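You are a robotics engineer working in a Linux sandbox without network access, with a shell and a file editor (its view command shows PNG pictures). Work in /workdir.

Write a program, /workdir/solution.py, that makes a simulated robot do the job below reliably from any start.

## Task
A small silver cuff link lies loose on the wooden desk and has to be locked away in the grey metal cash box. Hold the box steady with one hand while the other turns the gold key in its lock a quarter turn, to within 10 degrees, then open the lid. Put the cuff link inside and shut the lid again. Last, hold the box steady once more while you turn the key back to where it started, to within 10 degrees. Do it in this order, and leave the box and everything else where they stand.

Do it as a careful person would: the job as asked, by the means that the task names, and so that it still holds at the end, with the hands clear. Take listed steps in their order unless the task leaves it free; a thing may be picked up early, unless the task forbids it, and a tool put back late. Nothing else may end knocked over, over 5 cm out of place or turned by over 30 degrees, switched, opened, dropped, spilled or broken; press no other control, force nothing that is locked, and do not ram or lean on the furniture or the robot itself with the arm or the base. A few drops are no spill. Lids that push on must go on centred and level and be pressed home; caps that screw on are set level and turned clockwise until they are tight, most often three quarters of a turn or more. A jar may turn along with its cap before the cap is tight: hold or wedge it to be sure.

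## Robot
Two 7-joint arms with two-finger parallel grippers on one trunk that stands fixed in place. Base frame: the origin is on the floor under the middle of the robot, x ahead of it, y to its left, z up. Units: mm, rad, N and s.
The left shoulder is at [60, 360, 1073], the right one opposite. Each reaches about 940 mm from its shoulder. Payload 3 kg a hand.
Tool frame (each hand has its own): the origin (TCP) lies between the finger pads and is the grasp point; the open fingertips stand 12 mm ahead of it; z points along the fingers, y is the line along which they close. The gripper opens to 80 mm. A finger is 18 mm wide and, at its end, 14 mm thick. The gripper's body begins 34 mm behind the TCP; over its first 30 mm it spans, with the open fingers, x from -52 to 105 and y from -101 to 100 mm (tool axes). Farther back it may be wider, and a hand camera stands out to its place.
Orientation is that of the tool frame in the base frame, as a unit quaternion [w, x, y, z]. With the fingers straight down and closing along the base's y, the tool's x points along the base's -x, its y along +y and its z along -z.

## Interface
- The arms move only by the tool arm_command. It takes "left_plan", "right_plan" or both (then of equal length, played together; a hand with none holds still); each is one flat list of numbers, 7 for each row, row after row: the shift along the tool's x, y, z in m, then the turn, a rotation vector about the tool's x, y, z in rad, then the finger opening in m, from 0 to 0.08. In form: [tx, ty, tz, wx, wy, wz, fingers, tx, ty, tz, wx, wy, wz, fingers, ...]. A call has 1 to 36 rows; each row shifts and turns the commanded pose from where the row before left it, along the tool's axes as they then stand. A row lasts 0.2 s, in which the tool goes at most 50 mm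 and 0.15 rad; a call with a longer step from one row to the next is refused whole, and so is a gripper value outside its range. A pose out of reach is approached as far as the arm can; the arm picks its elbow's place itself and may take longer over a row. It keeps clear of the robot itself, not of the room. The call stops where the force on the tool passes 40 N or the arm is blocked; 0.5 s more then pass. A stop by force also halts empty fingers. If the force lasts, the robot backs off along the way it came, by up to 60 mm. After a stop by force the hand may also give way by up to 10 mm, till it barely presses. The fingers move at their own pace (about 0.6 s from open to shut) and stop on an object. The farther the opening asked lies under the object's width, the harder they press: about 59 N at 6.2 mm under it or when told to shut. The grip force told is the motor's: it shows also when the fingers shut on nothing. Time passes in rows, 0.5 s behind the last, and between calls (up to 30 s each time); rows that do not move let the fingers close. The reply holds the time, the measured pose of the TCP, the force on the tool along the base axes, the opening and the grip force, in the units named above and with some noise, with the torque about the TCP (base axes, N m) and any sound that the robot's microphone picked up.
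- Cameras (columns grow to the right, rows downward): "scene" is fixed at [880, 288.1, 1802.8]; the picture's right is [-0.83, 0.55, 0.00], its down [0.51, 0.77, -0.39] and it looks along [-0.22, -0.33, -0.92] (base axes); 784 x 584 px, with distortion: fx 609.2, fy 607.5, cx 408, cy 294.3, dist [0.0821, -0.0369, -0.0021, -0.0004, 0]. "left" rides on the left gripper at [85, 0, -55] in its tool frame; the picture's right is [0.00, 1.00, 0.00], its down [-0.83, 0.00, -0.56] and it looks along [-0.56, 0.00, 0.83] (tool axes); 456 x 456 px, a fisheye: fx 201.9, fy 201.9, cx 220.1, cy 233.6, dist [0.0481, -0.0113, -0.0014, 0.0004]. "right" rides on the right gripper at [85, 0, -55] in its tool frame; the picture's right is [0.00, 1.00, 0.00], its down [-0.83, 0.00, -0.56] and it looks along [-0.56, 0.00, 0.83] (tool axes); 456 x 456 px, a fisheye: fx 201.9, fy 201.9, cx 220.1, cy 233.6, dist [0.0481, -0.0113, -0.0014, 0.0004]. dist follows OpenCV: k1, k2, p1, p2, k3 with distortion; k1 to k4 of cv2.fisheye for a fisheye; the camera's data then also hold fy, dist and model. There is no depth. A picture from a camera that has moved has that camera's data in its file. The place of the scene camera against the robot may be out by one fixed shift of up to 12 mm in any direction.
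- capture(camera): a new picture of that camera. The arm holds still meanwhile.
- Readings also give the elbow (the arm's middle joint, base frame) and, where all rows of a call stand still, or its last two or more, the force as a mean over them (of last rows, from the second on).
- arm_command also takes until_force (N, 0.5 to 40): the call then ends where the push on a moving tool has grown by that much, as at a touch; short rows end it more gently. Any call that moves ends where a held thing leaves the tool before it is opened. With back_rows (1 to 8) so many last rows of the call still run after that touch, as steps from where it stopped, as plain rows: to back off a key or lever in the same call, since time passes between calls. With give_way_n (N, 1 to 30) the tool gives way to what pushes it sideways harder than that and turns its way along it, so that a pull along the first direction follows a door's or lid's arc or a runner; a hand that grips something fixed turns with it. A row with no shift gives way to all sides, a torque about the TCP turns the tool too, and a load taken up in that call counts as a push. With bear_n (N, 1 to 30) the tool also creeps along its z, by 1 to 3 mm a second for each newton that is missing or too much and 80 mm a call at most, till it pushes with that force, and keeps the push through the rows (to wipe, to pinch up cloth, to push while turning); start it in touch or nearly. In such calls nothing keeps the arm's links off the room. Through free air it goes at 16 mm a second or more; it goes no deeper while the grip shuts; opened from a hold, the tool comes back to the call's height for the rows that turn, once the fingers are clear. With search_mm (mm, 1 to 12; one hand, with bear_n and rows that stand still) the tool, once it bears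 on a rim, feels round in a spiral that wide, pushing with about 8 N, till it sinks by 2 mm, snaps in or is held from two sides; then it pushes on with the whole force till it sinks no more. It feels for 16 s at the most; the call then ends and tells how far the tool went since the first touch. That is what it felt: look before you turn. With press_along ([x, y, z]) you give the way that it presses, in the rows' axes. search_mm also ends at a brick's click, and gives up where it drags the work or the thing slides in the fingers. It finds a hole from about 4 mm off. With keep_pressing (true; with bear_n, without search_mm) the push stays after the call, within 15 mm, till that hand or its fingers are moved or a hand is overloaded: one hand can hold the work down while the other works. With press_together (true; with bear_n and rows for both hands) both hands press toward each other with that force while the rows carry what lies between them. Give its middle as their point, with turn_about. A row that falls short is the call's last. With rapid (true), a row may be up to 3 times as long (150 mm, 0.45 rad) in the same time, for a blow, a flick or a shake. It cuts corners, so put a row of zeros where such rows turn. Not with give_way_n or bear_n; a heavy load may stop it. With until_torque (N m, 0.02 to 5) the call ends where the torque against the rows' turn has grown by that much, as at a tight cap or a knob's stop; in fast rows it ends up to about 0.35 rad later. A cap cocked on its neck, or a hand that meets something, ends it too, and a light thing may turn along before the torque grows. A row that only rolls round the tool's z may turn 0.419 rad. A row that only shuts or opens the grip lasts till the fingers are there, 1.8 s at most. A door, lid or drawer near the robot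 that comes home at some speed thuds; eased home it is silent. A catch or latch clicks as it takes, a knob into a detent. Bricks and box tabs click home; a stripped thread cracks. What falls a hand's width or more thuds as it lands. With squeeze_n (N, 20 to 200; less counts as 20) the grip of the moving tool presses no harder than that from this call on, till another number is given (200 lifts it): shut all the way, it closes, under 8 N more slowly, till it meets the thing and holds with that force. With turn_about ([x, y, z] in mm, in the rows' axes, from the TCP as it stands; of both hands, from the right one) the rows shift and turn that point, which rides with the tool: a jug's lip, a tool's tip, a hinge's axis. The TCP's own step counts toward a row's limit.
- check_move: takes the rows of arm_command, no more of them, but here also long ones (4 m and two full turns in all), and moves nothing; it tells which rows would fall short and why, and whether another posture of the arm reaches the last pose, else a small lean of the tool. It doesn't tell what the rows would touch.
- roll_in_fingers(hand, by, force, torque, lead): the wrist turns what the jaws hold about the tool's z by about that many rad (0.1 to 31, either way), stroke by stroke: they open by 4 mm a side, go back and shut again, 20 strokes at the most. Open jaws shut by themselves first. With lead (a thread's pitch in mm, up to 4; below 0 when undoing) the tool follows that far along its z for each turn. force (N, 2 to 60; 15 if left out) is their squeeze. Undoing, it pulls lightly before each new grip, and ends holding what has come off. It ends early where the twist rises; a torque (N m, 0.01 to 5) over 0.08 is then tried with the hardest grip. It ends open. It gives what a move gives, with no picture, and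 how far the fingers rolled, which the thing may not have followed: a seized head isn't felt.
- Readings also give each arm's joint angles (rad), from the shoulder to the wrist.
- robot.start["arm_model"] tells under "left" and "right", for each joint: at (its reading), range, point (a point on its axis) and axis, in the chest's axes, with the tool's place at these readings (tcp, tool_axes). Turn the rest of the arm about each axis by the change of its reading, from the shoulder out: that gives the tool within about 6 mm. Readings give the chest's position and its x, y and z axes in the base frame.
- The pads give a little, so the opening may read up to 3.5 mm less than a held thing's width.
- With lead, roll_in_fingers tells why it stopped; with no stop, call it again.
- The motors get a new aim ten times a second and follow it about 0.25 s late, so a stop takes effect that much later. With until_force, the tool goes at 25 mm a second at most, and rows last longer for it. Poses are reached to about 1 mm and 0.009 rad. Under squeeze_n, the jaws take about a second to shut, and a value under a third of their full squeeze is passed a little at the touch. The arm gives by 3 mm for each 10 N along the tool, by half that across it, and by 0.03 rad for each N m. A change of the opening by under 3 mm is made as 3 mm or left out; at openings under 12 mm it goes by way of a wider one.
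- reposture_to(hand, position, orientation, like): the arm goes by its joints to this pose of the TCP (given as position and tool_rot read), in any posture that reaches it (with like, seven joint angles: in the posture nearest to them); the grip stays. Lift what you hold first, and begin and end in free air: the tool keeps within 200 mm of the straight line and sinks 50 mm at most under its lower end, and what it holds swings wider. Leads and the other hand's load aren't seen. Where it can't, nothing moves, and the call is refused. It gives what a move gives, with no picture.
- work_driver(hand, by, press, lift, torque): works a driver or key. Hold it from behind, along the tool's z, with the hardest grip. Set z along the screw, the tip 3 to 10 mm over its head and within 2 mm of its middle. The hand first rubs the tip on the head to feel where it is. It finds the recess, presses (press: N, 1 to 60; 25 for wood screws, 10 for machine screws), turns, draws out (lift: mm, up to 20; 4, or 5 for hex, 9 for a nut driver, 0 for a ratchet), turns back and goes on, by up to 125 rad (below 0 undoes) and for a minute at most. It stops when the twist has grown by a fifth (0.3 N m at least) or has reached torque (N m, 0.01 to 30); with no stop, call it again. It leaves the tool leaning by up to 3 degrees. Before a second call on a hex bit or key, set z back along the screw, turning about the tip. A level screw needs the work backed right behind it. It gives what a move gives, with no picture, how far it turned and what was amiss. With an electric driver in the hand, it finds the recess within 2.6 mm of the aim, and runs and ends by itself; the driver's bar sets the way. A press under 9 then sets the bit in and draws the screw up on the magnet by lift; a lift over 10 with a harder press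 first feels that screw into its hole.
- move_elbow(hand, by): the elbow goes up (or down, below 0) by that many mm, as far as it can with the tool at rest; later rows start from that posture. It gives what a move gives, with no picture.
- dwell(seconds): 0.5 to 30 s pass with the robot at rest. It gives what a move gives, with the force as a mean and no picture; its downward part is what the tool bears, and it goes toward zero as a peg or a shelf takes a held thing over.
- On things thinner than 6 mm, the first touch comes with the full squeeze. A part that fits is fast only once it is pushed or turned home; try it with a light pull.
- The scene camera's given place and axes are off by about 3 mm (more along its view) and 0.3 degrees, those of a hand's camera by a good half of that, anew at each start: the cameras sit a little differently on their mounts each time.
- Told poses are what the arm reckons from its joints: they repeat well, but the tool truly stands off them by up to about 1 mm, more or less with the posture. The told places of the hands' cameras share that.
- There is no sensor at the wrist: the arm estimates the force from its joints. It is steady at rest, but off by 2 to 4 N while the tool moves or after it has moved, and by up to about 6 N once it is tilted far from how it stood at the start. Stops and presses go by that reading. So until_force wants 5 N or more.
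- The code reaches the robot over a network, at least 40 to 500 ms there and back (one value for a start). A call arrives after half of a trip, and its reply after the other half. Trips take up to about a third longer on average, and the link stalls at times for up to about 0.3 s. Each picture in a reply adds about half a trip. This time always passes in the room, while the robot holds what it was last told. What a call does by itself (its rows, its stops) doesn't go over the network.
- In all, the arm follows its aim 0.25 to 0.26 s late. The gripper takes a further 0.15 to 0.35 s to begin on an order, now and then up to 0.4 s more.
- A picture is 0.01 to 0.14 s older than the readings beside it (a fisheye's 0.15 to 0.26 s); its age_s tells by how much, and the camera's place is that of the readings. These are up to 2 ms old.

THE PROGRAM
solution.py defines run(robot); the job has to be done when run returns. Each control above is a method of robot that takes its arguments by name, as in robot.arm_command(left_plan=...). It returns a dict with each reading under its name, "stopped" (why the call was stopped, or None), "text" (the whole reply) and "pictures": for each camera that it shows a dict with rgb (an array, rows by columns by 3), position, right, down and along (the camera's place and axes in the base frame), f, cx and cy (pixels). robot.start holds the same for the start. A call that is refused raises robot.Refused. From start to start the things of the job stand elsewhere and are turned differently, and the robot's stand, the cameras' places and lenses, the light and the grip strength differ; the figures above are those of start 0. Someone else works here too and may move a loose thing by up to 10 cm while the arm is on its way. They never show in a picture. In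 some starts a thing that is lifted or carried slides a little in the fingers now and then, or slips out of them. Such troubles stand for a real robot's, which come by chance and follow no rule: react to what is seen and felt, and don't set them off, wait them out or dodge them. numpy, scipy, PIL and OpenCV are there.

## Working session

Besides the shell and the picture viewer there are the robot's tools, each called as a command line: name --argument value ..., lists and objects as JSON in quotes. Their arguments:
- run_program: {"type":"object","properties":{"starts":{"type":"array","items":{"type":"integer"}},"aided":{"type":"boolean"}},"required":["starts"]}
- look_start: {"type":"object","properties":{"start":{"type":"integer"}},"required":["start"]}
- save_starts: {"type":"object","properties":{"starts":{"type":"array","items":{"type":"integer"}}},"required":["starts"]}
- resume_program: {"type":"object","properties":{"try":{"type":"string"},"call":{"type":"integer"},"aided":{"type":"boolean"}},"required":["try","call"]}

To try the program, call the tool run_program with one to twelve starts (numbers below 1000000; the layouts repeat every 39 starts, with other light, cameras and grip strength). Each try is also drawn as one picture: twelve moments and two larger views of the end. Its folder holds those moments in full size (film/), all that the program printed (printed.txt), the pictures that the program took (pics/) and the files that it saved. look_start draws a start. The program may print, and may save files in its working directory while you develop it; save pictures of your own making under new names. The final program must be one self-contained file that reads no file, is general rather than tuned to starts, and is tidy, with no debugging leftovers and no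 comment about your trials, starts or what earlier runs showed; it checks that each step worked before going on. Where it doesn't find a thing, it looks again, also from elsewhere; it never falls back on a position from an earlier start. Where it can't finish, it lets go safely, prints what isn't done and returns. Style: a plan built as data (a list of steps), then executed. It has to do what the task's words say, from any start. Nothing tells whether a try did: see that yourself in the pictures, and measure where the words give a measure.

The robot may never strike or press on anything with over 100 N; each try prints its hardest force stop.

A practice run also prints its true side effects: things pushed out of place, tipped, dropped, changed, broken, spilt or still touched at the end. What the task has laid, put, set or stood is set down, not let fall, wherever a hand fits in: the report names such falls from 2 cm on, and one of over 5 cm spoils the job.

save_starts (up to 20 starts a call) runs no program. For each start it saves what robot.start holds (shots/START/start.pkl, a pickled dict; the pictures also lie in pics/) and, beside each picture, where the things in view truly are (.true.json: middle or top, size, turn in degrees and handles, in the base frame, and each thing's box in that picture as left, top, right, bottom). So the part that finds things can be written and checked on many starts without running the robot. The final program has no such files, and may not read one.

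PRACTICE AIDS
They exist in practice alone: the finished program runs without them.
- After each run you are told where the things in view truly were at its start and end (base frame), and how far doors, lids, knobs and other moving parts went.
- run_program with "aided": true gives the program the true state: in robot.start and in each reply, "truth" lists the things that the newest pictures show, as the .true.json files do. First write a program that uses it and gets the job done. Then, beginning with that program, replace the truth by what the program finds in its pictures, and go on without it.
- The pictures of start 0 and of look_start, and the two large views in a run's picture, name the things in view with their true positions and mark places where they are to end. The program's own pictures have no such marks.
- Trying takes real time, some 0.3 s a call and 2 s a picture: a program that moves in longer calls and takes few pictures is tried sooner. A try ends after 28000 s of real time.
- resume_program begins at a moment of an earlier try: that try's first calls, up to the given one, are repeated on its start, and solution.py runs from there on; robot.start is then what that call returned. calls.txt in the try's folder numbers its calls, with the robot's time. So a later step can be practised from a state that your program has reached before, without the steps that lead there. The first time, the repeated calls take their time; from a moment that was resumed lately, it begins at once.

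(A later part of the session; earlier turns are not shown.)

```bash
cd /workdir; ls -la; wc -l src/*.py
```

```text
total 168
drwxr-xr-x  8 agent agent  4096 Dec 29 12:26 .
drwxr-xr-x 22 root  root   4096 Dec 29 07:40 ..
-rw-r--r--  1 agent agent  1866 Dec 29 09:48 aid.py
-rw-r--r--  1 agent agent  2547 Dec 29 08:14 base.py
-rw-r--r--  1 agent agent   366 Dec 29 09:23 build.py
-rw-r--r--  1 agent agent  1754 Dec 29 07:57 cam.py
-rw-r--r--  1 agent agent   743 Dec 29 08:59 dev.py
-rw-r--r--  1 agent agent   823 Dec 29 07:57 m1.py
-rw-r--r--  1 agent agent   666 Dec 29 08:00 m2.py
-rw-r--r--  1 agent agent  1183 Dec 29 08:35 m3.py
-rw-r--r--  1 agent agent   779 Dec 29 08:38 m4.py
-rw-r--r--  1 agent agent  1567 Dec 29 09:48 p_fric.py
-rw-r--r--  1 agent agent  2777 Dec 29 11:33 p_key.py
-rw-r--r--  1 agent agent  1526 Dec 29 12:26 p_see.py
-rw-r--r--  1 agent agent  2382 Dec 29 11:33 p_x.py
drwxr-xr-x  2 agent agent  4096 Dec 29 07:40 pics
-rw-r--r--  1 agent agent  1732 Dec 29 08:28 proto.py
drwxr-xr-x 32 agent agent  4096 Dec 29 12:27 runs
drwxr-xr-x 42 agent agent  4096 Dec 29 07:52 shots
-rw-r--r--  1 agent agent 41525 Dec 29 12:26 solution.py
drwxr-xr-x  2 agent agent  4096 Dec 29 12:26 src
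drwxr-xr-x  3 agent agent  4096 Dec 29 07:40 start0
-rw-r--r--  1 agent agent  1124 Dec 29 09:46 t_h.py
-rw-r--r--  1 agent agent   924 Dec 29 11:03 t_key.py
-rw-r--r--  1 agent agent   464 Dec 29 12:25 t_lid.py
-rw-r--r--  1 agent agent   978 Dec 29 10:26 t_p.py
-rw-r--r--  1 agent agent  1061 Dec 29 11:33 t_x.py
-rw-r--r--  1 agent agent  1018 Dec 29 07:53 tbl.py
-rw-r--r--  1 agent agent   655 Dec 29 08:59 trueroom.py
drwxr-xr-x  2 agent agent  4096 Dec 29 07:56 v
   88 src/a_geom.py
  164 src/b_robot.py
  173 src/c_box.py
   74 src/d_hands.py
  207 src/e_plan.py
   55 src/f_eyes.py
  761 total
```

```bash
cd /workdir; cat src/a_geom.py src/b_robot.py
```

```text
import collections
import functools
import itertools

import cv2
import numpy as np
from scipy import ndimage, optimize
from scipy.sparse import csgraph
from scipy.spatial.transform import Rotation

HANDS = ("left", "right")
EX, EY, EZ = np.eye(3)


# ---------------------------------------------------------------- geometry

def unit(v):
    v = np.asarray(v, float)
    return v / np.linalg.norm(v, axis=-1, keepdims=True)


def turn(axis, degrees):
    """Rotation matrix about an axis."""
    return Rotation.from_rotvec(unit(axis) * np.radians(degrees)).as_matrix()


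def pose(position=(0, 0, 0), axes=np.eye(3)):
    """A 4 x 4 pose."""
    out = np.eye(4)
    out[:3, :3], out[:3, 3] = axes, position
    return out


def pointing(z, x):
    """Axes with the given z, and with x as near to the given one as may be."""
    z = unit(z)
    x = unit(x - z * np.dot(x, z))
    return np.column_stack([x, np.cross(z, x), z])


def shifted(frame, by):
    return pose(frame[:3, 3] + by, frame[:3, :3])


def carry(frame, points):
    """Points of a frame, told in its parent's axes."""
    return np.asarray(points, float) @ frame[:3, :3].T + frame[:3, 3]


def inverse(frame):
    return pose(-frame[:3, :3].T @ frame[:3, 3], frame[:3, :3].T)


def between(a, b, step, radians):
    """Poses from a (left out) to b, at most a step and an angle apart."""
    shift = b[:3, 3] - a[:3, 3]
    spin = Rotation.from_matrix(a[:3, :3].T @ b[:3, :3]).as_rotvec()
    n = max(1, int(np.ceil(max(np.linalg.norm(shift) / step, np.linalg.norm(spin) / radians))))
    return [pose(a[:3, 3] + shift * k, a[:3, :3] @ Rotation.from_rotvec(spin * k).as_matrix())
            for k in np.arange(1, n + 1) / n]


def along(poses, step, radians):
    """The same for a whole path."""
    return [p for a, b in zip(poses, poses[1:]) for p in between(a, b, step, radians)]


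def block(frame, low, high, rounding=0.0):
    """A solid: a cuboid with rounded edges, between two corners given in a frame."""
    low, high = np.asarray(low, float), np.asarray(high, float)
    return carry(frame, (low + high) / 2), frame[:3, :3], (high - low) / 2 - rounding, rounding


def ball(centre, radius):
    return np.asarray(centre, float), np.eye(3), np.zeros(3), radius


def distance(points, solids):
    """Signed distance from each point to the nearest solid."""
    points = np.asarray(points, np.float32)
    flat = points.reshape(-1, 3).T
    best = np.full(flat.shape[1], 1e4, np.float32)
    for centre, axes, half, rounding in solids:
        d = np.abs(np.float32(axes.T) @ flat - np.float32(axes.T @ centre)[:, None]) - np.float32(half)[:, None]
        inside = np.minimum(d.max(0), 0)
        np.maximum(d, 0, out=d)
        np.minimum(best, np.sqrt((d * d).sum(0)) + inside - np.float32(rounding), out=best)
    return best.reshape(points.shape[:-1])


# ---------------------------------------------------------------- the robot's body

FINGER_TIP = 12.0       # the fingers end this far ahead of the TCP
FINGER_THICK = 14.0
FINGER_WIDE = 18.0
WIDE_OPEN = 80.0
LENS = np.array([85.0, 0.0, -55.0])
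LENS_AXES = np.array([[0, 1, 0], [-0.827, 0, -0.562], [-0.562, 0, 0.827]]).T


def outline(corners, step):
    """Points along a closed polygon."""
    corners = np.asarray(corners, float)
    return np.vstack([np.linspace(a, b, int(np.linalg.norm(b - a) / step) + 1, endpoint=False)
                      for a, b in zip(corners, np.roll(corners, -1, 0))])


def ring(x0, x1, y0, y1, z, step):
    return outline([(x0, y0, z), (x1, y0, z), (x1, y1, z), (x0, y1, z)], step)


PALM = np.vstack([
    ring(-17, 17, -94, 94, -34, 14), ring(-20, 20, -101, 101, -44, 20), ring(-26, 26, -102, 102, -62, 30),
    ring(-32, 32, -104, 104, -85, 30), ring(-28, 28, -104, 104, -118, 45),
    ring(-52, -27, -17, 17, -43, 14), ring(-52, -27, -17, 17, -78, 26),
    outline([(92, -18, -45), (106, -18, -57), (106, 18, -57), (92, 18, -45)], 14),
    ring(72, 94, -18, 18, -76, 25), [(73, -18, -56), (73, 18, -56), (55, 0, -74)]])
FINGER = np.vstack([ring(-9, 9, 0, 14, 12, 5), ring(-9, 9, 0, 14, 4, 10), ring(-9, 9, 0, 14, -4, 10),
                    ring(-10, 10, 12, 20, -13, 11), ring(-11, 11, 10, 26, -22, 12)])


def finger_points(opening):
    one = FINGER + EY * opening / 2
    return np.vstack([one, one * [1, -1, 1]])


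def hand_points(opening):
    return np.vstack([finger_points(opening), PALM])


WRIST, WRIST_RADIUS = np.array([(0, 0, -140), (0, 0, -185), (0, 0, -225), (0, 0, -255)], float), 52
HULL = np.vstack([finger_points(0)[::3], finger_points(WIDE_OPEN)[::3], PALM[::2]])


def hand_solids(tool, opening):
    wide = opening / 2 + 26
    return [block(tool, (-11, -wide, -34), (11, wide, 12)), block(tool, (-32, -104, -118), (32, 104, -34), 8),
            block(tool, (-52, -18, -90), (106, 18, -43))]


class Arm:
    """Kinematics of one arm, for many postures at once."""

    STRAIGHT = 0.62     # the elbow is kept bent by at least this much
    EASY = np.array([0.3, 0.5, 0.0, 1.5, 0.0, 0.9, -0.8])
    STIFF = np.array([0.5, 0.3, 1.0, 0.0, 0.6, 0.3, 0.05])
    RADII = np.array([80, 78, 68, 62, 58, 56, 58, 58, 52, 52, 52, 50, 30])

    def __init__(self, start, hand):
        model = start["arm_model"][hand]
        chest = pose(start["chest position"], np.array(start["chest axes"], float).T)
        self.at = np.array(model["at"], float)
        self.axes = unit(np.array(model["axis"], float) @ chest[:3, :3].T)
        self.points = carry(chest, model["point"])
        self.tool = chest @ pose(model["tcp"], np.array(model["tool_axes"], float).T)
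        self.low, self.high = np.array(model["range"], float).T
        self.low[3] = self.STRAIGHT
        self.shoulder = self.points[0]
        elbow, wrist = self.points[3], self.points[4]
        forearm = unit(self.axes[4] * np.sign(self.axes[4] @ (wrist - elbow)))
        side = -1 if hand == "left" else 1
        cheek = side * self.axes[5]
        # balls that cover the arm: (the joint that carries the ball, its centre)
        self.balls = [(2, (self.points[2] + self.shoulder) / 2), (3, elbow), (3, wrist - 330 * forearm),
                      (4, wrist - 240 * forearm), (4, wrist - 160 * forearm + 45 * cheek),
                      (4, wrist - 80 * forearm + 75 * cheek), (4, wrist + 75 * cheek), (5, wrist)]
        self.balls += [(6, centre) for centre in carry(self.tool, WRIST)]
        self.balls += [(6, carry(self.tool, (-48, -48 * side, -130)))]

    def chain(self, q):
        """Each joint's motion from the model's posture: rotations and shifts, summed from the shoulder out."""
        spin, shift, out = np.eye(3), np.zeros(3), []
        for i, angle in enumerate((q - self.at).T):
            k = np.cross(np.eye(3), self.axes[i])
            r = np.eye(3) + np.sin(angle)[:, None, None] * k + (1 - np.cos(angle))[:, None, None] * (k @ k)
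            shift = shift + (spin @ (self.points[i] - r @ self.points[i])[..., None])[..., 0]
            spin = spin @ r
            out.append((spin, shift))
        return out

    def forward(self, q):
        """Tool positions, tool axes and Jacobians (m and rad)."""
        chain = self.chain(q)
        spin, shift = chain[-1]
        tcp = spin @ self.tool[:3, 3] + shift
        axes = np.stack([s @ a for (s, _), a in zip(chain, self.axes)], 1)
        points = np.stack([s @ p + t for (s, t), p in zip(chain, self.points)], 1)
        jacobian = np.concatenate([np.cross(axes, (tcp[:, None] - points) / 1000), axes], 2)
        return tcp, spin @ self.tool[:3, :3], jacobian.transpose(0, 2, 1)

    def tool_at(self, q):
        tcp, axes, _ = self.forward(q[None])
        return pose(tcp[0], axes[0])

    def centres(self, q):
        chain = self.chain(q)
        return np.stack([chain[j][0] @ p + chain[j][1] for j, p in self.balls], 1)

    def solids(self, q, tool, opening):
        return [ball(c, r) for c, r in zip(self.centres(np.array([q]))[0], self.RADII)] + hand_solids(tool, opening)

    def descend(self, goals, q, rounds, ease):
        """Damped least squares toward the goals; returns the postures and whether each got there."""
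        low, high = self.low + 0.06, self.high - 0.06
        weight = np.array([1, 1, 1, 0.3, 0.3, 0.3])
        for i in range(rounds + 1):
            tcp, axes, jacobian = self.forward(q)
            spin = Rotation.from_matrix(goals[:, :3, :3] @ axes.transpose(0, 2, 1)).as_rotvec()
            error = np.hstack([(goals[:, :3, 3] - tcp) / 1000, spin]) * weight
            if i == rounds:
                return q, np.linalg.norm(error, axis=1) < 1e-3
            jacobian = jacobian * weight[:, None]
            push = (jacobian.transpose(0, 2, 1) @ error[..., None])[..., 0]
            free = ~(((q <= low) & (push < 0)) | ((q >= high) & (push > 0)))
            jacobian = jacobian * free[:, None, :]
            pull = self.STIFF * (self.EASY - q) + 3 * (np.clip(q, low + 0.4, high - 0.4) - q)
            pull = pull * free * (ease if i < rounds - 6 else 0)
            error = error - (jacobian @ pull[..., None])[..., 0]
            gram = jacobian @ jacobian.transpose(0, 2, 1) + 1e-4 * np.eye(6)
            step = pull + (jacobian.transpose(0, 2, 1) @ np.linalg.solve(gram, error[..., None]))[..., 0]
            q = np.clip(q + step / np.maximum(1, np.abs(step).max(1, keepdims=True) / 0.4), low, high)

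    def strain(self, q):
        """How awkward postures are: far from the easy one, near a joint's end, or stretched out."""
        room = np.minimum(q - self.low, self.high - q)
        return 0.1 * (self.STIFF * (q - self.EASY) ** 2).sum(-1) + 10 * (np.maximum(0.4 - room, 0) ** 2).sum(-1)

    def in_reach(self, goals):
        """A quick test that rules out poses whose wrist would be too far from the shoulder."""
        centre = carry(inverse(self.tool), self.points[4])
        offset = self.shoulder - goals[..., :3, 3] - goals[..., :3, 2] * centre[2]
        axial = (offset * goals[..., :3, 2]).sum(-1)
        radial = np.sqrt(np.maximum((offset ** 2).sum(-1) - axial ** 2, 0)) - np.hypot(*centre[:2])
        longest = np.linalg.norm(np.diff(self.points[[0, 3, 4]], axis=0), axis=1).sum()
        return np.hypot(axial, radial) < longest - 2

    def solve(self, goals):
        """The easiest posture for each goal, and whether there is one."""
        seeds = np.tile(self.EASY, (3, 1))
        seeds[:, 6] += [-2.0, 0.0, 2.0]
        q, ok = self.descend(np.repeat(goals, 3, 0), np.tile(seeds, (len(goals), 1)), 30, 0.2)
        pick = np.where(ok, self.strain(q), np.inf).reshape(-1, 3).argmin(1) + 3 * np.arange(len(goals))
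        return q[pick], ok[pick]

    def follow(self, paths, q):
        """Postures along paths (path, pose) when each begins in posture q, and whether the whole path is reached."""
        out, good = [], np.ones(len(paths), bool)
        for k in range(paths.shape[1]):
            q, ok = self.descend(paths[:, k], q, 10, 0.1)
            out.append(q)
            good &= ok
        return np.stack(out, 1), good
```

```bash
cd /workdir; cat src/c_box.py src/d_hands.py
```

```text
# ---------------------------------------------------------------- the cash box
# Box frame: the origin is on the desk under the box's middle, x points out of the front, z up.

FRONT, SIDE, RIM, TOP = 81.0, 125.0, 53.0, 83.5
HINGE = np.array([-88.0, 0.0, 54.0])
TAB_LOW, TAB_HIGH = np.array([FRONT, -35.0, 56.0]), np.array([90.0, 35.0, 65.0])
BAR_HALF, BAR_LONG, BAR_TOP = 4.0, 54.0, 92.0
KEY = np.array([98.0, 0.0, 33.0])       # the middle of the key's round bow
BOW, BOW_THICK = 11.0, 3.0
LID_LEANS, LID_STOP = 92.0, 105.0        # from the first angle on, the lid leans back by its own weight
WALL = 3.0


def lid_frame(angle):
    """The lid in the box frame."""
    axes = turn(-EY, angle)
    return pose(HINGE - axes @ HINGE, axes)


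def key_way(angle):
    """The direction from the key's axis, by the angle from upright in the unlocking sense."""
    angle = np.radians(angle)
    return np.stack([0 * angle, np.sin(angle), np.cos(angle)], -1)


def body_solids(box):
    return [block(box, (-FRONT, -SIDE, -10), (FRONT, SIDE, RIM), 3), block(box, (FRONT, -10, 23), (85, 10, 43))]


def lid_solids(box, angle):
    lid = box @ lid_frame(angle)
    return [block(lid, (-FRONT, -SIDE, RIM + 1), (FRONT, SIDE, TOP), 5), block(lid, TAB_LOW, TAB_HIGH),
            block(lid, (-BAR_HALF, -BAR_LONG, TOP - 5), (BAR_HALF, BAR_LONG, BAR_TOP), 3)]


def box_solids(box, angle=0.0):
    return body_solids(box) + lid_solids(box, angle) + [ball(carry(box, KEY), BOW)]


def desk_solid(box):
    return block(box, (-2000, -2000, -500), (2000, 2000, 0))


# There is no room above the desk to roll a hand through a quarter turn, so the key is turned in strokes:
# a pinch that rolls as far as it can, or a flat side of one finger pressed on the rim of the bow.
# A stroke has tool poses in the box frame, the key's angle after it, and for a press the way that it pushes.

Stroke = collections.namedtuple("Stroke", "path cost end rolls push")

PINCH_OPEN = 34.0
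FINGER_FACES = [(np.array(normal) * [1, side, 1], np.array(middle) * [1, side, 1]) for side in (-1, 1)
                for normal, middle in [(EZ, (0, 47, 12)), (EY, (0, 54, 6)), (-EY, (0, 40, 6))]]


def pinch_tool(roll, lean, flip, back=0.0):
    """The tool with its pads at the key's bow: rolled about the key's axis and leaning away from the box."""
    axes = turn(-EX, roll) @ turn(EY, lean) @ pointing(-EZ, flip * EX)
    return pose(KEY + 3 * EX - (4 + back) * axes[:, 2], axes)


def pinch_strokes(angle, goal):
    """Pinches that bring the key on. The jaws hold the bow by its rim, or they turn it flat between them."""
    sense, rolls, found = np.sign(goal - angle), range(-40, 41, 5), []
    for lean, flip in itertools.product(range(10, 61, 5), (-1, 1)):
        at = {roll: (pinch_tool(roll, lean, flip), pinch_tool(roll, lean, flip, 45)) for roll in rolls}
        for first, last in itertools.product(rolls, rolls):
            span, skew = sense * (last - first), (sense * (angle - first) - 85) % 180 + 85
            end = angle + sense * (span + (180 - skew) * (skew >= 135))
            slips = skew < 112 and skew - span < 78
            if span < 0 or skew > 186 or slips or sense * (end - angle) < 8 or (span and sense * (end - goal) > 10):
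                continue
            cost = max(115 - skew, 0) / 7 + 0.5 if skew < 135 else (180 - skew) / 120
            found.append(Stroke([at[first][1], at[first][0], at[last][0], at[last][1]], cost, end,
                                (first, last, lean, flip), None))
    return found


def rim_point(angle, push):
    """The point of the bow that a flat face meets first."""
    normal = key_way(angle + 90)
    return KEY - BOW * unit(push - normal * (push @ normal)) - BOW_THICK / 2 * normal * np.sign(push @ normal)


def press_strokes(angle, goal):
    """Presses that bring the key on: the bow turns until it lies nearly flat on the finger."""
    sense, found = np.sign(goal - angle), []
    for ahead, side, tilt in itertools.product((20, 25, 30, 35, 42, 50), (90, 270), (-6, 0, 4, 8, 13)):
        push = key_way(angle + sense * ahead + side) * np.cos(np.radians(tilt)) - EX * np.sin(np.radians(tilt))
        begin = rim_point(angle, push) + (4.5 - abs(tilt) / 6) * unit(EX - push * push[0])
        depth = (KEY - begin) @ push + 1
        lever = abs(np.cross(rim_point(angle, push) - KEY, push)[0])
        cost = 1 + ((10 - lever) / 1.3) ** 2 + 1.5 * np.hypot(*push[:2]) ** 2 + 5 * max(push[2], 0)
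        for (normal, middle), spin in itertools.product(FINGER_FACES, range(0, 360, 10)):
            axes = turn(push, spin) @ pointing(push, EX) @ pointing(normal, EX).T
            if axes[2, 2] < -0.1:
                tool = pose(begin - axes @ middle, axes)
                near = shifted(tool, -5 * push)
                away = shifted(near, -45 * axes[:, 2])
                found.append(Stroke([away, near, shifted(tool, depth * push), away], cost,
                                    angle + sense * (ahead - 9 - abs(tilt) / 12), None, push))
    return found


# The lid is swung by its handle, with the hand turning along, or by one finger under the tab, with the other
# finger behind the lid to catch it where it tips over. A swing has a tool pose for each of the lid's angles.

Swing = collections.namedtuple("Swing", "path cost angles pinched")

HANDLE_OPEN = 36.0


def handle_swings(widest):
    angles, found = np.linspace(0, min(widest, LID_LEANS), 8), []
    for y, tilt, flip in itertools.product((-32, 0, 32), range(-50, 51, 10), (-1, 1)):
        axes = turn(EX, tilt) @ pointing(-EZ, flip * EY)
        grip = pose((0, y - 8 * axes[1, 2], TOP + 1 - (finger_points(0) @ axes[2]).min()), axes)
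        path = [lid_frame(angle) @ grip for angle in angles]
        found.append(Swing([path[0] @ pose(-45 * EZ), *path, path[-1] @ pose(-50 * (widest == LID_STOP) * EZ)],
                           (tilt / 45) ** 2, angles, True))
    return found


@functools.cache
def tab_swings(widest):
    """Once the lid is ajar, the finger goes in deeper, and it may slide along under the rim to the lid's corner."""
    full, found = widest == LID_STOP, []
    angles = np.array([-1.5, 6, *np.linspace(20, widest - 7 * full, 6)])
    lids = [lid_frame(angle) for angle in angles]
    for side, reach, first, last, tilt, flip in itertools.product(
            (-1, 1), (23, 100), (15, 28, 42), (-12, 0, 15) if full else (-45, -25, -5), range(-60, 61, 15), (-1, 1)):
        path = []
        for angle, lid in zip(angles, lids):
            pitch = np.interp(angle, (0, 20, angles[-1]), (first, first - 20 if reach < 35 else min(first - 20, 8), last))
            slant = np.interp(angle, (6, angles[-1]), (np.clip(tilt, -40, 40), tilt))
            axes = turn(-EY, pitch) @ turn(EZ, slant) @ pointing(-EX, flip * EY)
            corner = FINGER_WIDE / 2 * abs(np.sin(np.radians(slant)))
            deep = np.interp(angle, (6, 20), (6.8 / np.cos(np.radians(pitch)) - corner, 24 - corner / 2))
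            pad = np.array([0, -np.sign(axes[2, 1]) * WIDE_OPEN / 2, FINGER_TIP - deep / np.cos(np.radians(slant))])
            edge = np.array([TAB_HIGH[0], side * np.interp(angle, (20, 50), (23, reach)), TAB_LOW[2]])
            path.append(lid @ pose(edge - axes @ pad, axes))
        cost = 0.5 + (tilt / 50) ** 2 + ((first - 25) / 30) ** 2 + (last / 45) ** 2 + reach / 200
        found.append(Swing([path[0] @ pose(-45 * EZ), *path, path[-1] @ pose(-50 * full * EZ)], cost, angles, False))
    return found


# ---------------------------------------------------------------- the cuff link

LINK_GRIP = 20.0        # the TCP's height over the surface on which the link stands
LINK_OPEN, LINK_FREE = 46.0, 30.0


def downward_axes(headings, tilts):
    """Tool axes that point down: all headings, upright and tilted to every side."""
    leans = [np.eye(3)] + [turn(turn(EZ, side) @ EX, tilt) for tilt in tilts for side in range(0, 360, 45)]
    return np.array([lean @ turn(EZ, heading) @ pointing(-EZ, EX) for lean in leans for heading in headings])


@functools.cache
def link_places():
    """Paths in the box frame that set the link down inside, their costs, and how far the rim keeps it off the floor."""
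    points, paths, costs, lifts = hand_points(LINK_FREE), [], [], []
    spots = np.array([(x, y, WALL + LINK_GRIP) for x in (-40, -20, 0, 25, 48) for y in (-92, -65, -30, 0, 30, 65, 92)])
    for axes in downward_axes(range(0, 360, 15), (12, 24, 34)):
        cloud = points @ axes.T + spots[:, None]
        inside = (np.abs(cloud[..., :2]) < [FRONT - 9, SIDE - 9]).all(2)
        for spot, lift in zip(spots, (np.where(inside, WALL + 2, RIM + 3) - cloud[..., 2]).max(1).clip(0)):
            if lift < 10:
                paths.append([pose(spot + 70 * EZ, axes), pose(spot + lift * EZ, axes)])
                costs.append(lift / 4 + 6 * (1 + axes[2, 2]) + (spot[0] / 70) ** 2 + (spot[1] / 130) ** 2)
                lifts.append(lift)
    return np.array(paths), np.array(costs), np.array(lifts)


# ---------------------------------------------------------------- moving

class Trouble(Exception):
    """A step that did not work."""


class Hands:
    """The robot's commands and its latest readings, in poses of the base frame."""

    def __init__(self, robot):
        self.robot, self.now = robot, robot.start
        self.arms = {hand: Arm(robot.start, hand) for hand in HANDS}
        self.asked = {hand: min(self.width(hand), WIDE_OPEN) for hand in HANDS}

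    def tool(self, hand):
        w, *xyz = self.now[hand + "_tool_rot"]
        return pose(self.now[hand + "_position"], Rotation.from_quat([*xyz, w]).as_matrix())

    def joints(self, hand):
        return np.array(self.now[hand + "_joint angles"], float)

    def force(self, hand):
        return np.array(self.now[hand + "_contact_force"], float)

    def width(self, hand):
        return float(self.now[hand + "_grip_width"])

    def solids(self, hand):
        return self.arms[hand].solids(self.joints(hand), self.tool(hand), self.width(hand))

    def send(self, hand, steps, **options):
        """Runs steps (shift and turn in the tool's axes) and tells why they were stopped, if they were."""
        rows = [[*(step[:3] / 1000), *step[3:], self.asked[hand] / 1000] for step in np.asarray(steps, float)]
        for first in range(0, len(rows), 36):
            plan = [float(value) for row in rows[first:first + 36] for value in row]
            self.now = self.robot.arm_command(**{hand + "_plan": plan}, **options)
            if self.now["stopped"]:
                return self.now["stopped"]
        return None

    def move(self, hand, poses, step=10.0, radians=0.08, **options):
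        """Follows poses in straight rows."""
        path = [self.tool(hand)]
        path += along(path + list(poses), step, radians)
        moves = [inverse(a) @ b for a, b in zip(path, path[1:])]
        return self.send(hand, [[*m[:3, 3], *Rotation.from_matrix(m[:3, :3]).as_rotvec()] for m in moves], **options)

    def nudge(self, hand, shift, step=10.0, **options):
        return self.move(hand, [shifted(self.tool(hand), shift)], step, **options)

    def rest(self, hand, rows=2, **options):
        return self.send(hand, np.zeros((rows, 6)), **options)

    def grip(self, hand, opening, **options):
        self.asked[hand] = float(opening)
        self.rest(hand, 3, **options)
        return self.width(hand)

    def bear(self, hand, force, zero, rounds=12):
        """Makes the hand push with a force; zero is the reading in free air. The arm is a soft spring."""
        for _ in range(rounds):
            missing = force - (zero - self.force(hand))
            if np.linalg.norm(missing) < 2.5:
                return True
            self.nudge(hand, 0.38 * missing / max(1, np.linalg.norm(missing) / 12), 2.5)
        return False

    def reposture(self, hand, tool, posture):
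        x, y, z, w = Rotation.from_matrix(tool[:3, :3]).as_quat()
        self.now = self.robot.reposture_to(hand=hand, position=tool[:3, 3].tolist(), like=posture.tolist(),
                                           orientation=[float(w), float(x), float(y), float(z)])
        return self.now["stopped"]
```

```bash
cd /workdir; cat src/e_plan.py src/f_eyes.py
```

```text
# ---------------------------------------------------------------- choosing how to stand

Way = collections.namedtuple("Way", "cost hand path postures opening detail")


def penalty(gap, want):
    """A cost that grows as a gap falls short of the wanted one."""
    return (np.maximum(want - gap, 0) / want) ** 2


def hand_gap(paths, opening, solids, points=None):
    """The least gap between the hand and some solids, for each path of tool poses."""
    points = hand_points(opening) if points is None else points
    cloud = points @ paths[..., :3, :3].swapaxes(-1, -2) + paths[..., None, :3, 3]
    gaps = solids(cloud) if callable(solids) else distance(cloud, solids)
    return gaps.reshape(len(paths), -1).min(1)


class Planner:
    """Finds postures that reach, and that keep clear of the box, the desk, the room and the other arm."""

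    def __init__(self, arms, room):
        self.arms, self.room = arms, room

    def ways(self, hand, paths, opening, costs, details, solids, most=250):
        """Those paths that an arm can follow, the best first."""
        arm = self.arms[hand]
        keep = np.flatnonzero(arm.in_reach(paths).all(1))
        if len(keep):
            gap = hand_gap(paths[keep], opening, self.room)
            costs = np.array(costs, float)
            costs[keep] += 3 * penalty(gap, 30)
            keep = keep[gap > 4]
            keep = keep[np.argsort(costs[keep])][:most]
        if not len(keep):
            return []
        first, ok = arm.solve(paths[keep, 0])
        postures, good = arm.follow(paths[keep], first)
        centres = arm.centres(postures.reshape(-1, 7))
        to_room = (self.room(centres) - arm.RADII).reshape(len(keep), -1).min(1)
        to_box = (distance(centres, solids) - arm.RADII).reshape(len(keep), -1).min(1)
        costs = costs[keep] + arm.strain(postures).max(1) + 3 * penalty(to_room, 35) + 2 * penalty(to_box, 20)
        good &= ok & (to_room > 4) & (to_box > 4)
        return [Way(costs[i], hand, paths[keep[i]], postures[i], opening, details[keep[i]])
                for i in np.argsort(costs) if good[i]]

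    def beside(self, way, poses, hand, paths, opening, costs, solids):
        """The cheapest way for a hand that keeps clear of the other hand, at some poses of that one's way."""
        keep = np.flatnonzero(self.arms[hand].in_reach(paths).all(1))
        if not len(keep):
            return None
        busy = [s for k in poses for s in self.arms[way.hand].solids(way.postures[k], way.path[k], way.opening)]
        gaps = np.minimum(hand_gap(paths[keep], opening, busy, hand_points(opening)[::2]),
                          hand_gap(paths[keep], opening, busy, WRIST) - WRIST_RADIUS)
        keep, gaps = keep[gaps > 10], gaps[gaps > 10]
        found = self.ways(hand, paths[keep], opening, costs[keep] + 3 * penalty(gaps, 28), keep, solids + busy, 60)
        return found[0] if found else None

    @staticmethod
    def best_pair(ways, partner, tries=14):
        """The way that is cheapest together with its partner, if any has one."""
        best = (np.inf, None, None)
        for way in sorted(ways, key=lambda way: way.cost)[:tries]:
            other = partner(way) if way.cost + 1 < best[0] else None
            if other and way.cost + other.cost < best[0]:
                best = (way.cost + other.cost, way, other)
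        return best

    @staticmethod
    def holds():
        """Paths in the box frame that press both open fingertips on the lid, and their costs.

        The push at the key tends to swing the box round the holding fingers, the less so the nearer they are to it.
        """
        turns = [turn(EZ, heading) @ turn(EY, tilt) @ pointing(-EZ, EX)
                 for heading in range(0, 360, 15) for tilt in (-45, -30, -15, 0, 15)]
        tips = finger_points(WIDE_OPEN)
        touches = np.array([pose((x, y, TOP - (tips @ axes[2]).min()), axes)
                            for axes in turns for x in (-25, 0, 25) for y in range(-80, 81, 20)])
        here = np.eye(4)
        feet = np.einsum("nij,kj->nki", touches[:, :3], [(0, 47, 12, 1), (0, -47, 12, 1)])
        clear = (np.abs(feet[..., :2]) < [FRONT - 16, SIDE - 20]).all((1, 2))
        clear &= hand_gap(touches[:, None], WIDE_OPEN, box_solids(here), PALM) > 8
        clear &= hand_gap(touches[:, None], WIDE_OPEN, lid_solids(here, 0)[2:], tips) > 6
        touches = touches[clear]
        costs = (60 - touches[:, 0, 3]) / 35 + np.abs(touches[:, 1, 3]) / 400 + 1 + touches[:, 2, 2]
        return np.stack([touches @ pose(-60 * EZ), touches], 1), costs

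    def key_ways(self, hand, box, strokes, opening, goal, sense):
        """Ways to make one of the strokes, the more progress the better."""
        if not strokes:
            return []
        paths = np.array([s.path for s in strokes])
        keep = np.flatnonzero(self.arms[hand].in_reach(box @ paths).all(1))
        if not len(keep):
            return []
        here = np.eye(4)
        gaps = hand_gap(paths[keep, 1:3], opening, body_solids(here) + lid_solids(here, 0) + [desk_solid(here)])
        keep, gaps = keep[gaps > 2.5], gaps[gaps > 2.5]
        left = np.array([sense * (goal - strokes[i].end) + 4 for i in keep])
        costs = np.array([strokes[i].cost for i in keep]) + 4 * penalty(gaps, 7) + np.where(left > 0, 1 + left / 15, 0)
        return self.ways(hand, box @ paths[keep], opening, costs, [strokes[i] for i in keep],
                         box_solids(box) + [desk_solid(box)])

    def key(self, box, angle, goal, keep=None):
        """The way for the next stroke at the key, and the way for the hand that steadies the box meanwhile."""
        sense, pairs = np.sign(goal - angle), []
        kinds = [(pinch_strokes(angle, goal), PINCH_OPEN), (press_strokes(angle, goal), WIDE_OPEN)]
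        holds, costs = self.holds()
        for hand, other in (HANDS, HANDS[::-1]):
            ways = [way for strokes, opening in kinds for way in self.key_ways(hand, box, strokes, opening, goal, sense)]
            same = keep is not None and keep.hand == other and np.abs(box @ holds - keep.path).max((1, 2, 3)) < 1e-3
            pairs.append(self.best_pair(ways, lambda way: self.beside(
                way, range(4), other, box @ holds, WIDE_OPEN, costs - 0.7 * same, box_solids(box))))
        return min(pairs, key=lambda pair: pair[0])[1:]

    def lid_ways(self, hand, box, widest):
        """Ways to swing the lid open so far."""
        here, found = np.eye(4), []
        for swings, opening in ((handle_swings(widest), HANDLE_OPEN), (tab_swings(widest), WIDE_OPEN)):
            paths = np.array([s.path for s in swings])
            gaps = np.min([hand_gap(paths[:, k + 1, None], opening, box_solids(here, angle) + [desk_solid(here)], PALM)
                           for k, angle in enumerate(swings[0].angles)], 0)
            keep = np.flatnonzero(gaps > 4)
            costs = np.array([s.cost for s in swings]) + 3 * penalty(gaps, 12)
            found += self.ways(hand, box @ paths[keep], opening, costs[keep], [swings[i] for i in keep],
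                               box_solids(box) + [desk_solid(box)])
        return sorted(found, key=lambda way: way.cost)

    def lid_and_link(self, box, carriers):
        """A way to open the lid, a way for one of the carriers to set the link down, and the lid's angle meanwhile.

        The lid is laid back on its stop if an arm can do that; else one hand holds it up for the other.
        """
        paths, costs, _ = link_places()
        options = []
        for angle, dislike in ((LID_STOP, 0), (72, 2), (60, 5)):
            if options and min(option[0] for option in options) < dislike + 2:
                break
            solids = lid_solids(box, angle)
            gaps = hand_gap(box @ paths, LINK_FREE, solids, HULL)
            free, price = box @ paths[gaps > 6], (costs + 3 * penalty(gaps, 25))[gaps > 6]
            for carrier, hand in itertools.product(carriers, HANDS):
                if angle == LID_STOP:
                    places = self.ways(carrier, free, LINK_FREE, price, price, solids)
                    pair = self.best_pair(self.lid_ways(hand, box, angle) if places else [], lambda _: places[0])
                elif hand != carrier:
                    pair = self.best_pair(self.lid_ways(hand, box, angle), lambda way: self.beside(
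                        way, [-1], carrier, free, LINK_FREE, price, solids), 60)
                else:
                    continue
                options.append((pair[0] + dislike, *pair[1:], angle))
        return min(options, key=lambda option: option[0])[1:]

    def look(self, hand, target, toward, far, solids, within=50):
        """A way to put a hand's camera at about that distance from a target, on the side that is given."""
        sides = np.array([turn(EZ, heading) @ turn(EY, -height) @ EX
                          for height in (25, 40, 55, 70, 85) for heading in range(0, 360, 20 if height < 80 else 90)])
        off = np.degrees(np.arccos(np.clip(sides @ unit(toward), -1, 1)))
        paths, costs = [], []
        for side, miss in zip(sides[off < within], off[off < within]):
            for spin, scale, aim in itertools.product(range(0, 360, 30), (1, 1.3), (0, 25)):
                axes = turn(side, spin) @ pointing(-side, EZ + EX) @ turn(EX, -aim) @ LENS_AXES.T
                paths.append([pose(target + scale * far * side - axes @ LENS, axes)])
                costs.append((miss / 25) ** 2 + 3 * (scale - 1) + aim / 50)
        paths = np.array(paths)
        gaps = hand_gap(paths, WIDE_OPEN, solids, HULL)
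        keep = gaps > 18
        found = self.ways(hand, paths[keep], WIDE_OPEN, (costs + 3 * penalty(gaps, 50))[keep], gaps[keep], solids, 100)
        return found[0] if found else None

    def gaps(self, hand, postures, solids):
        """The least gap between an arm and everything else, in each posture."""
        arm = self.arms[hand]
        tcp, axes, _ = arm.forward(postures)
        cloud = np.concatenate([HULL @ axes.swapaxes(1, 2) + tcp[:, None], arm.centres(postures)], 1)
        radii = np.concatenate([np.zeros(len(HULL)), arm.RADII])
        return (np.minimum(distance(cloud, solids), self.room(cloud)) - radii).min(1)

    def route(self, hand, start, goal, solids):
        """Postures that lead through free air from one posture to another, or None."""
        arm = self.arms[hand]
        nodes = [start, goal]
        for q in (start, goal):
            tool = arm.tool_at(q)
            inward = unit((arm.shoulder - tool[:3, 3]) * [1, 1, 0])
            aside = EY * np.sign(arm.shoulder[1])
            retreats = [-60 * tool[:3, 2], 100 * EZ, 120 * inward + 60 * EZ, 150 * inward + 180 * EZ,
                        120 * inward + 150 * aside + 100 * EZ, 300 * inward + 120 * EZ]
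            found, ok = arm.descend(np.array([shifted(tool, by) for by in retreats]), np.tile(q, (6, 1)), 15, 0.05)
            nodes += list(found[ok])
        least = min(20.0, self.gaps(hand, np.array([start, goal]), solids).min() - 3)
        costs = np.zeros((len(nodes), len(nodes)))
        for i, j in itertools.combinations(range(len(nodes)), 2):
            length = np.abs((nodes[j] - nodes[i]) * [1, 1, 1, 1, 0.6, 0.6, 0.3]).max()
            gaps = self.gaps(hand, np.linspace(nodes[i], nodes[j], int(length / 0.04) + 3), solids)
            if gaps.min() > least:
                costs[i, j] = 0.2 + length + penalty(gaps, 60).sum()
        _, before = csgraph.dijkstra(costs, directed=False, indices=1, return_predecessors=True)
        order = [0]
        while order[-1] != 1:
            if before[order[-1]] < 0:
                return None
            order.append(before[order[-1]])
        return [nodes[i] for i in order]


# ---------------------------------------------------------------- pictures

DESK = 760.0


class Picture:
    """A picture with its camera's place and lens. For a hand's camera, opening is that of its fingers."""

    def __init__(self, data, opening=None):
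        self.rgb = np.asarray(data["rgb"], np.float32)
        self.frame = pose(data["position"], np.column_stack([data["right"], data["down"], data["along"]]))
        self.focal, self.centre = np.array([data["f"], data["fy"]]), np.array([data["cx"], data["cy"]])
        self.dist, self.fisheye, self.opening = np.array(data["dist"], float), data["model"] == "fisheye", opening
        self.position = self.frame[:3, 3]

    def pixels(self, points):
        x, y, z = np.moveaxis(carry(inverse(self.frame), points), -1, 0)
        k = self.dist
        if self.fisheye:
            r = np.hypot(x, y) + 1e-9
            t = np.arctan2(r, z)
            gain = t * np.polyval([*k[3::-1], 1], t * t) / r
            u, v = x * gain, y * gain
        else:
            x, y = x / np.maximum(z, 1), y / np.maximum(z, 1)
            r2 = x * x + y * y
            gain = np.polyval([k[4], k[1], k[0], 1], np.minimum(r2, 1))
            u = x * gain + 2 * k[2] * x * y + k[3] * (r2 + 2 * x * x)
            v = y * gain + 2 * k[3] * x * y + k[2] * (r2 + 2 * y * y)
        return np.stack([u, v], -1) * self.focal + self.centre

    def shows(self, points):
        """Whether points are in view, and not behind the camera's own hand."""
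        pixels = self.pixels(points)
        seen = ((pixels > 2) & (pixels < np.array(self.rgb.shape[1::-1]) - 3)).all(-1)
        if self.fisheye:
            x, y, z = np.moveaxis(carry(inverse(self.frame), points) @ LENS_AXES.T, -1, 0)
            steps = LENS[0] / np.maximum(-x, 1e-3)
            across, ahead = np.abs(y * steps), LENS[2] + z * steps
            finger = (ahead < 27) & (across > self.opening / 2 - 9) & (across < self.opening / 2 + 36)
            seen &= ~(finger | (ahead < -22)) & (np.linalg.norm(pixels - self.centre, axis=-1) < 1.06 * self.focal[0])
        return seen

    def colours(self, points):
        """The colours at points, given as an array of rows and columns."""
        u, v = np.moveaxis(np.float32(self.pixels(points)), -1, 0)
        return cv2.remap(self.rgb, u, v, cv2.INTER_CUBIC, borderMode=cv2.BORDER_REPLICATE)


def level_grid(centre, half, step):
    """A level grid of points round a centre."""
    x, y = np.meshgrid(*(np.arange(-h, h + step / 2, step) for h in np.broadcast_to(half, 2)), indexing="ij")
    return np.stack([x, y, 0 * x], -1) + centre
```

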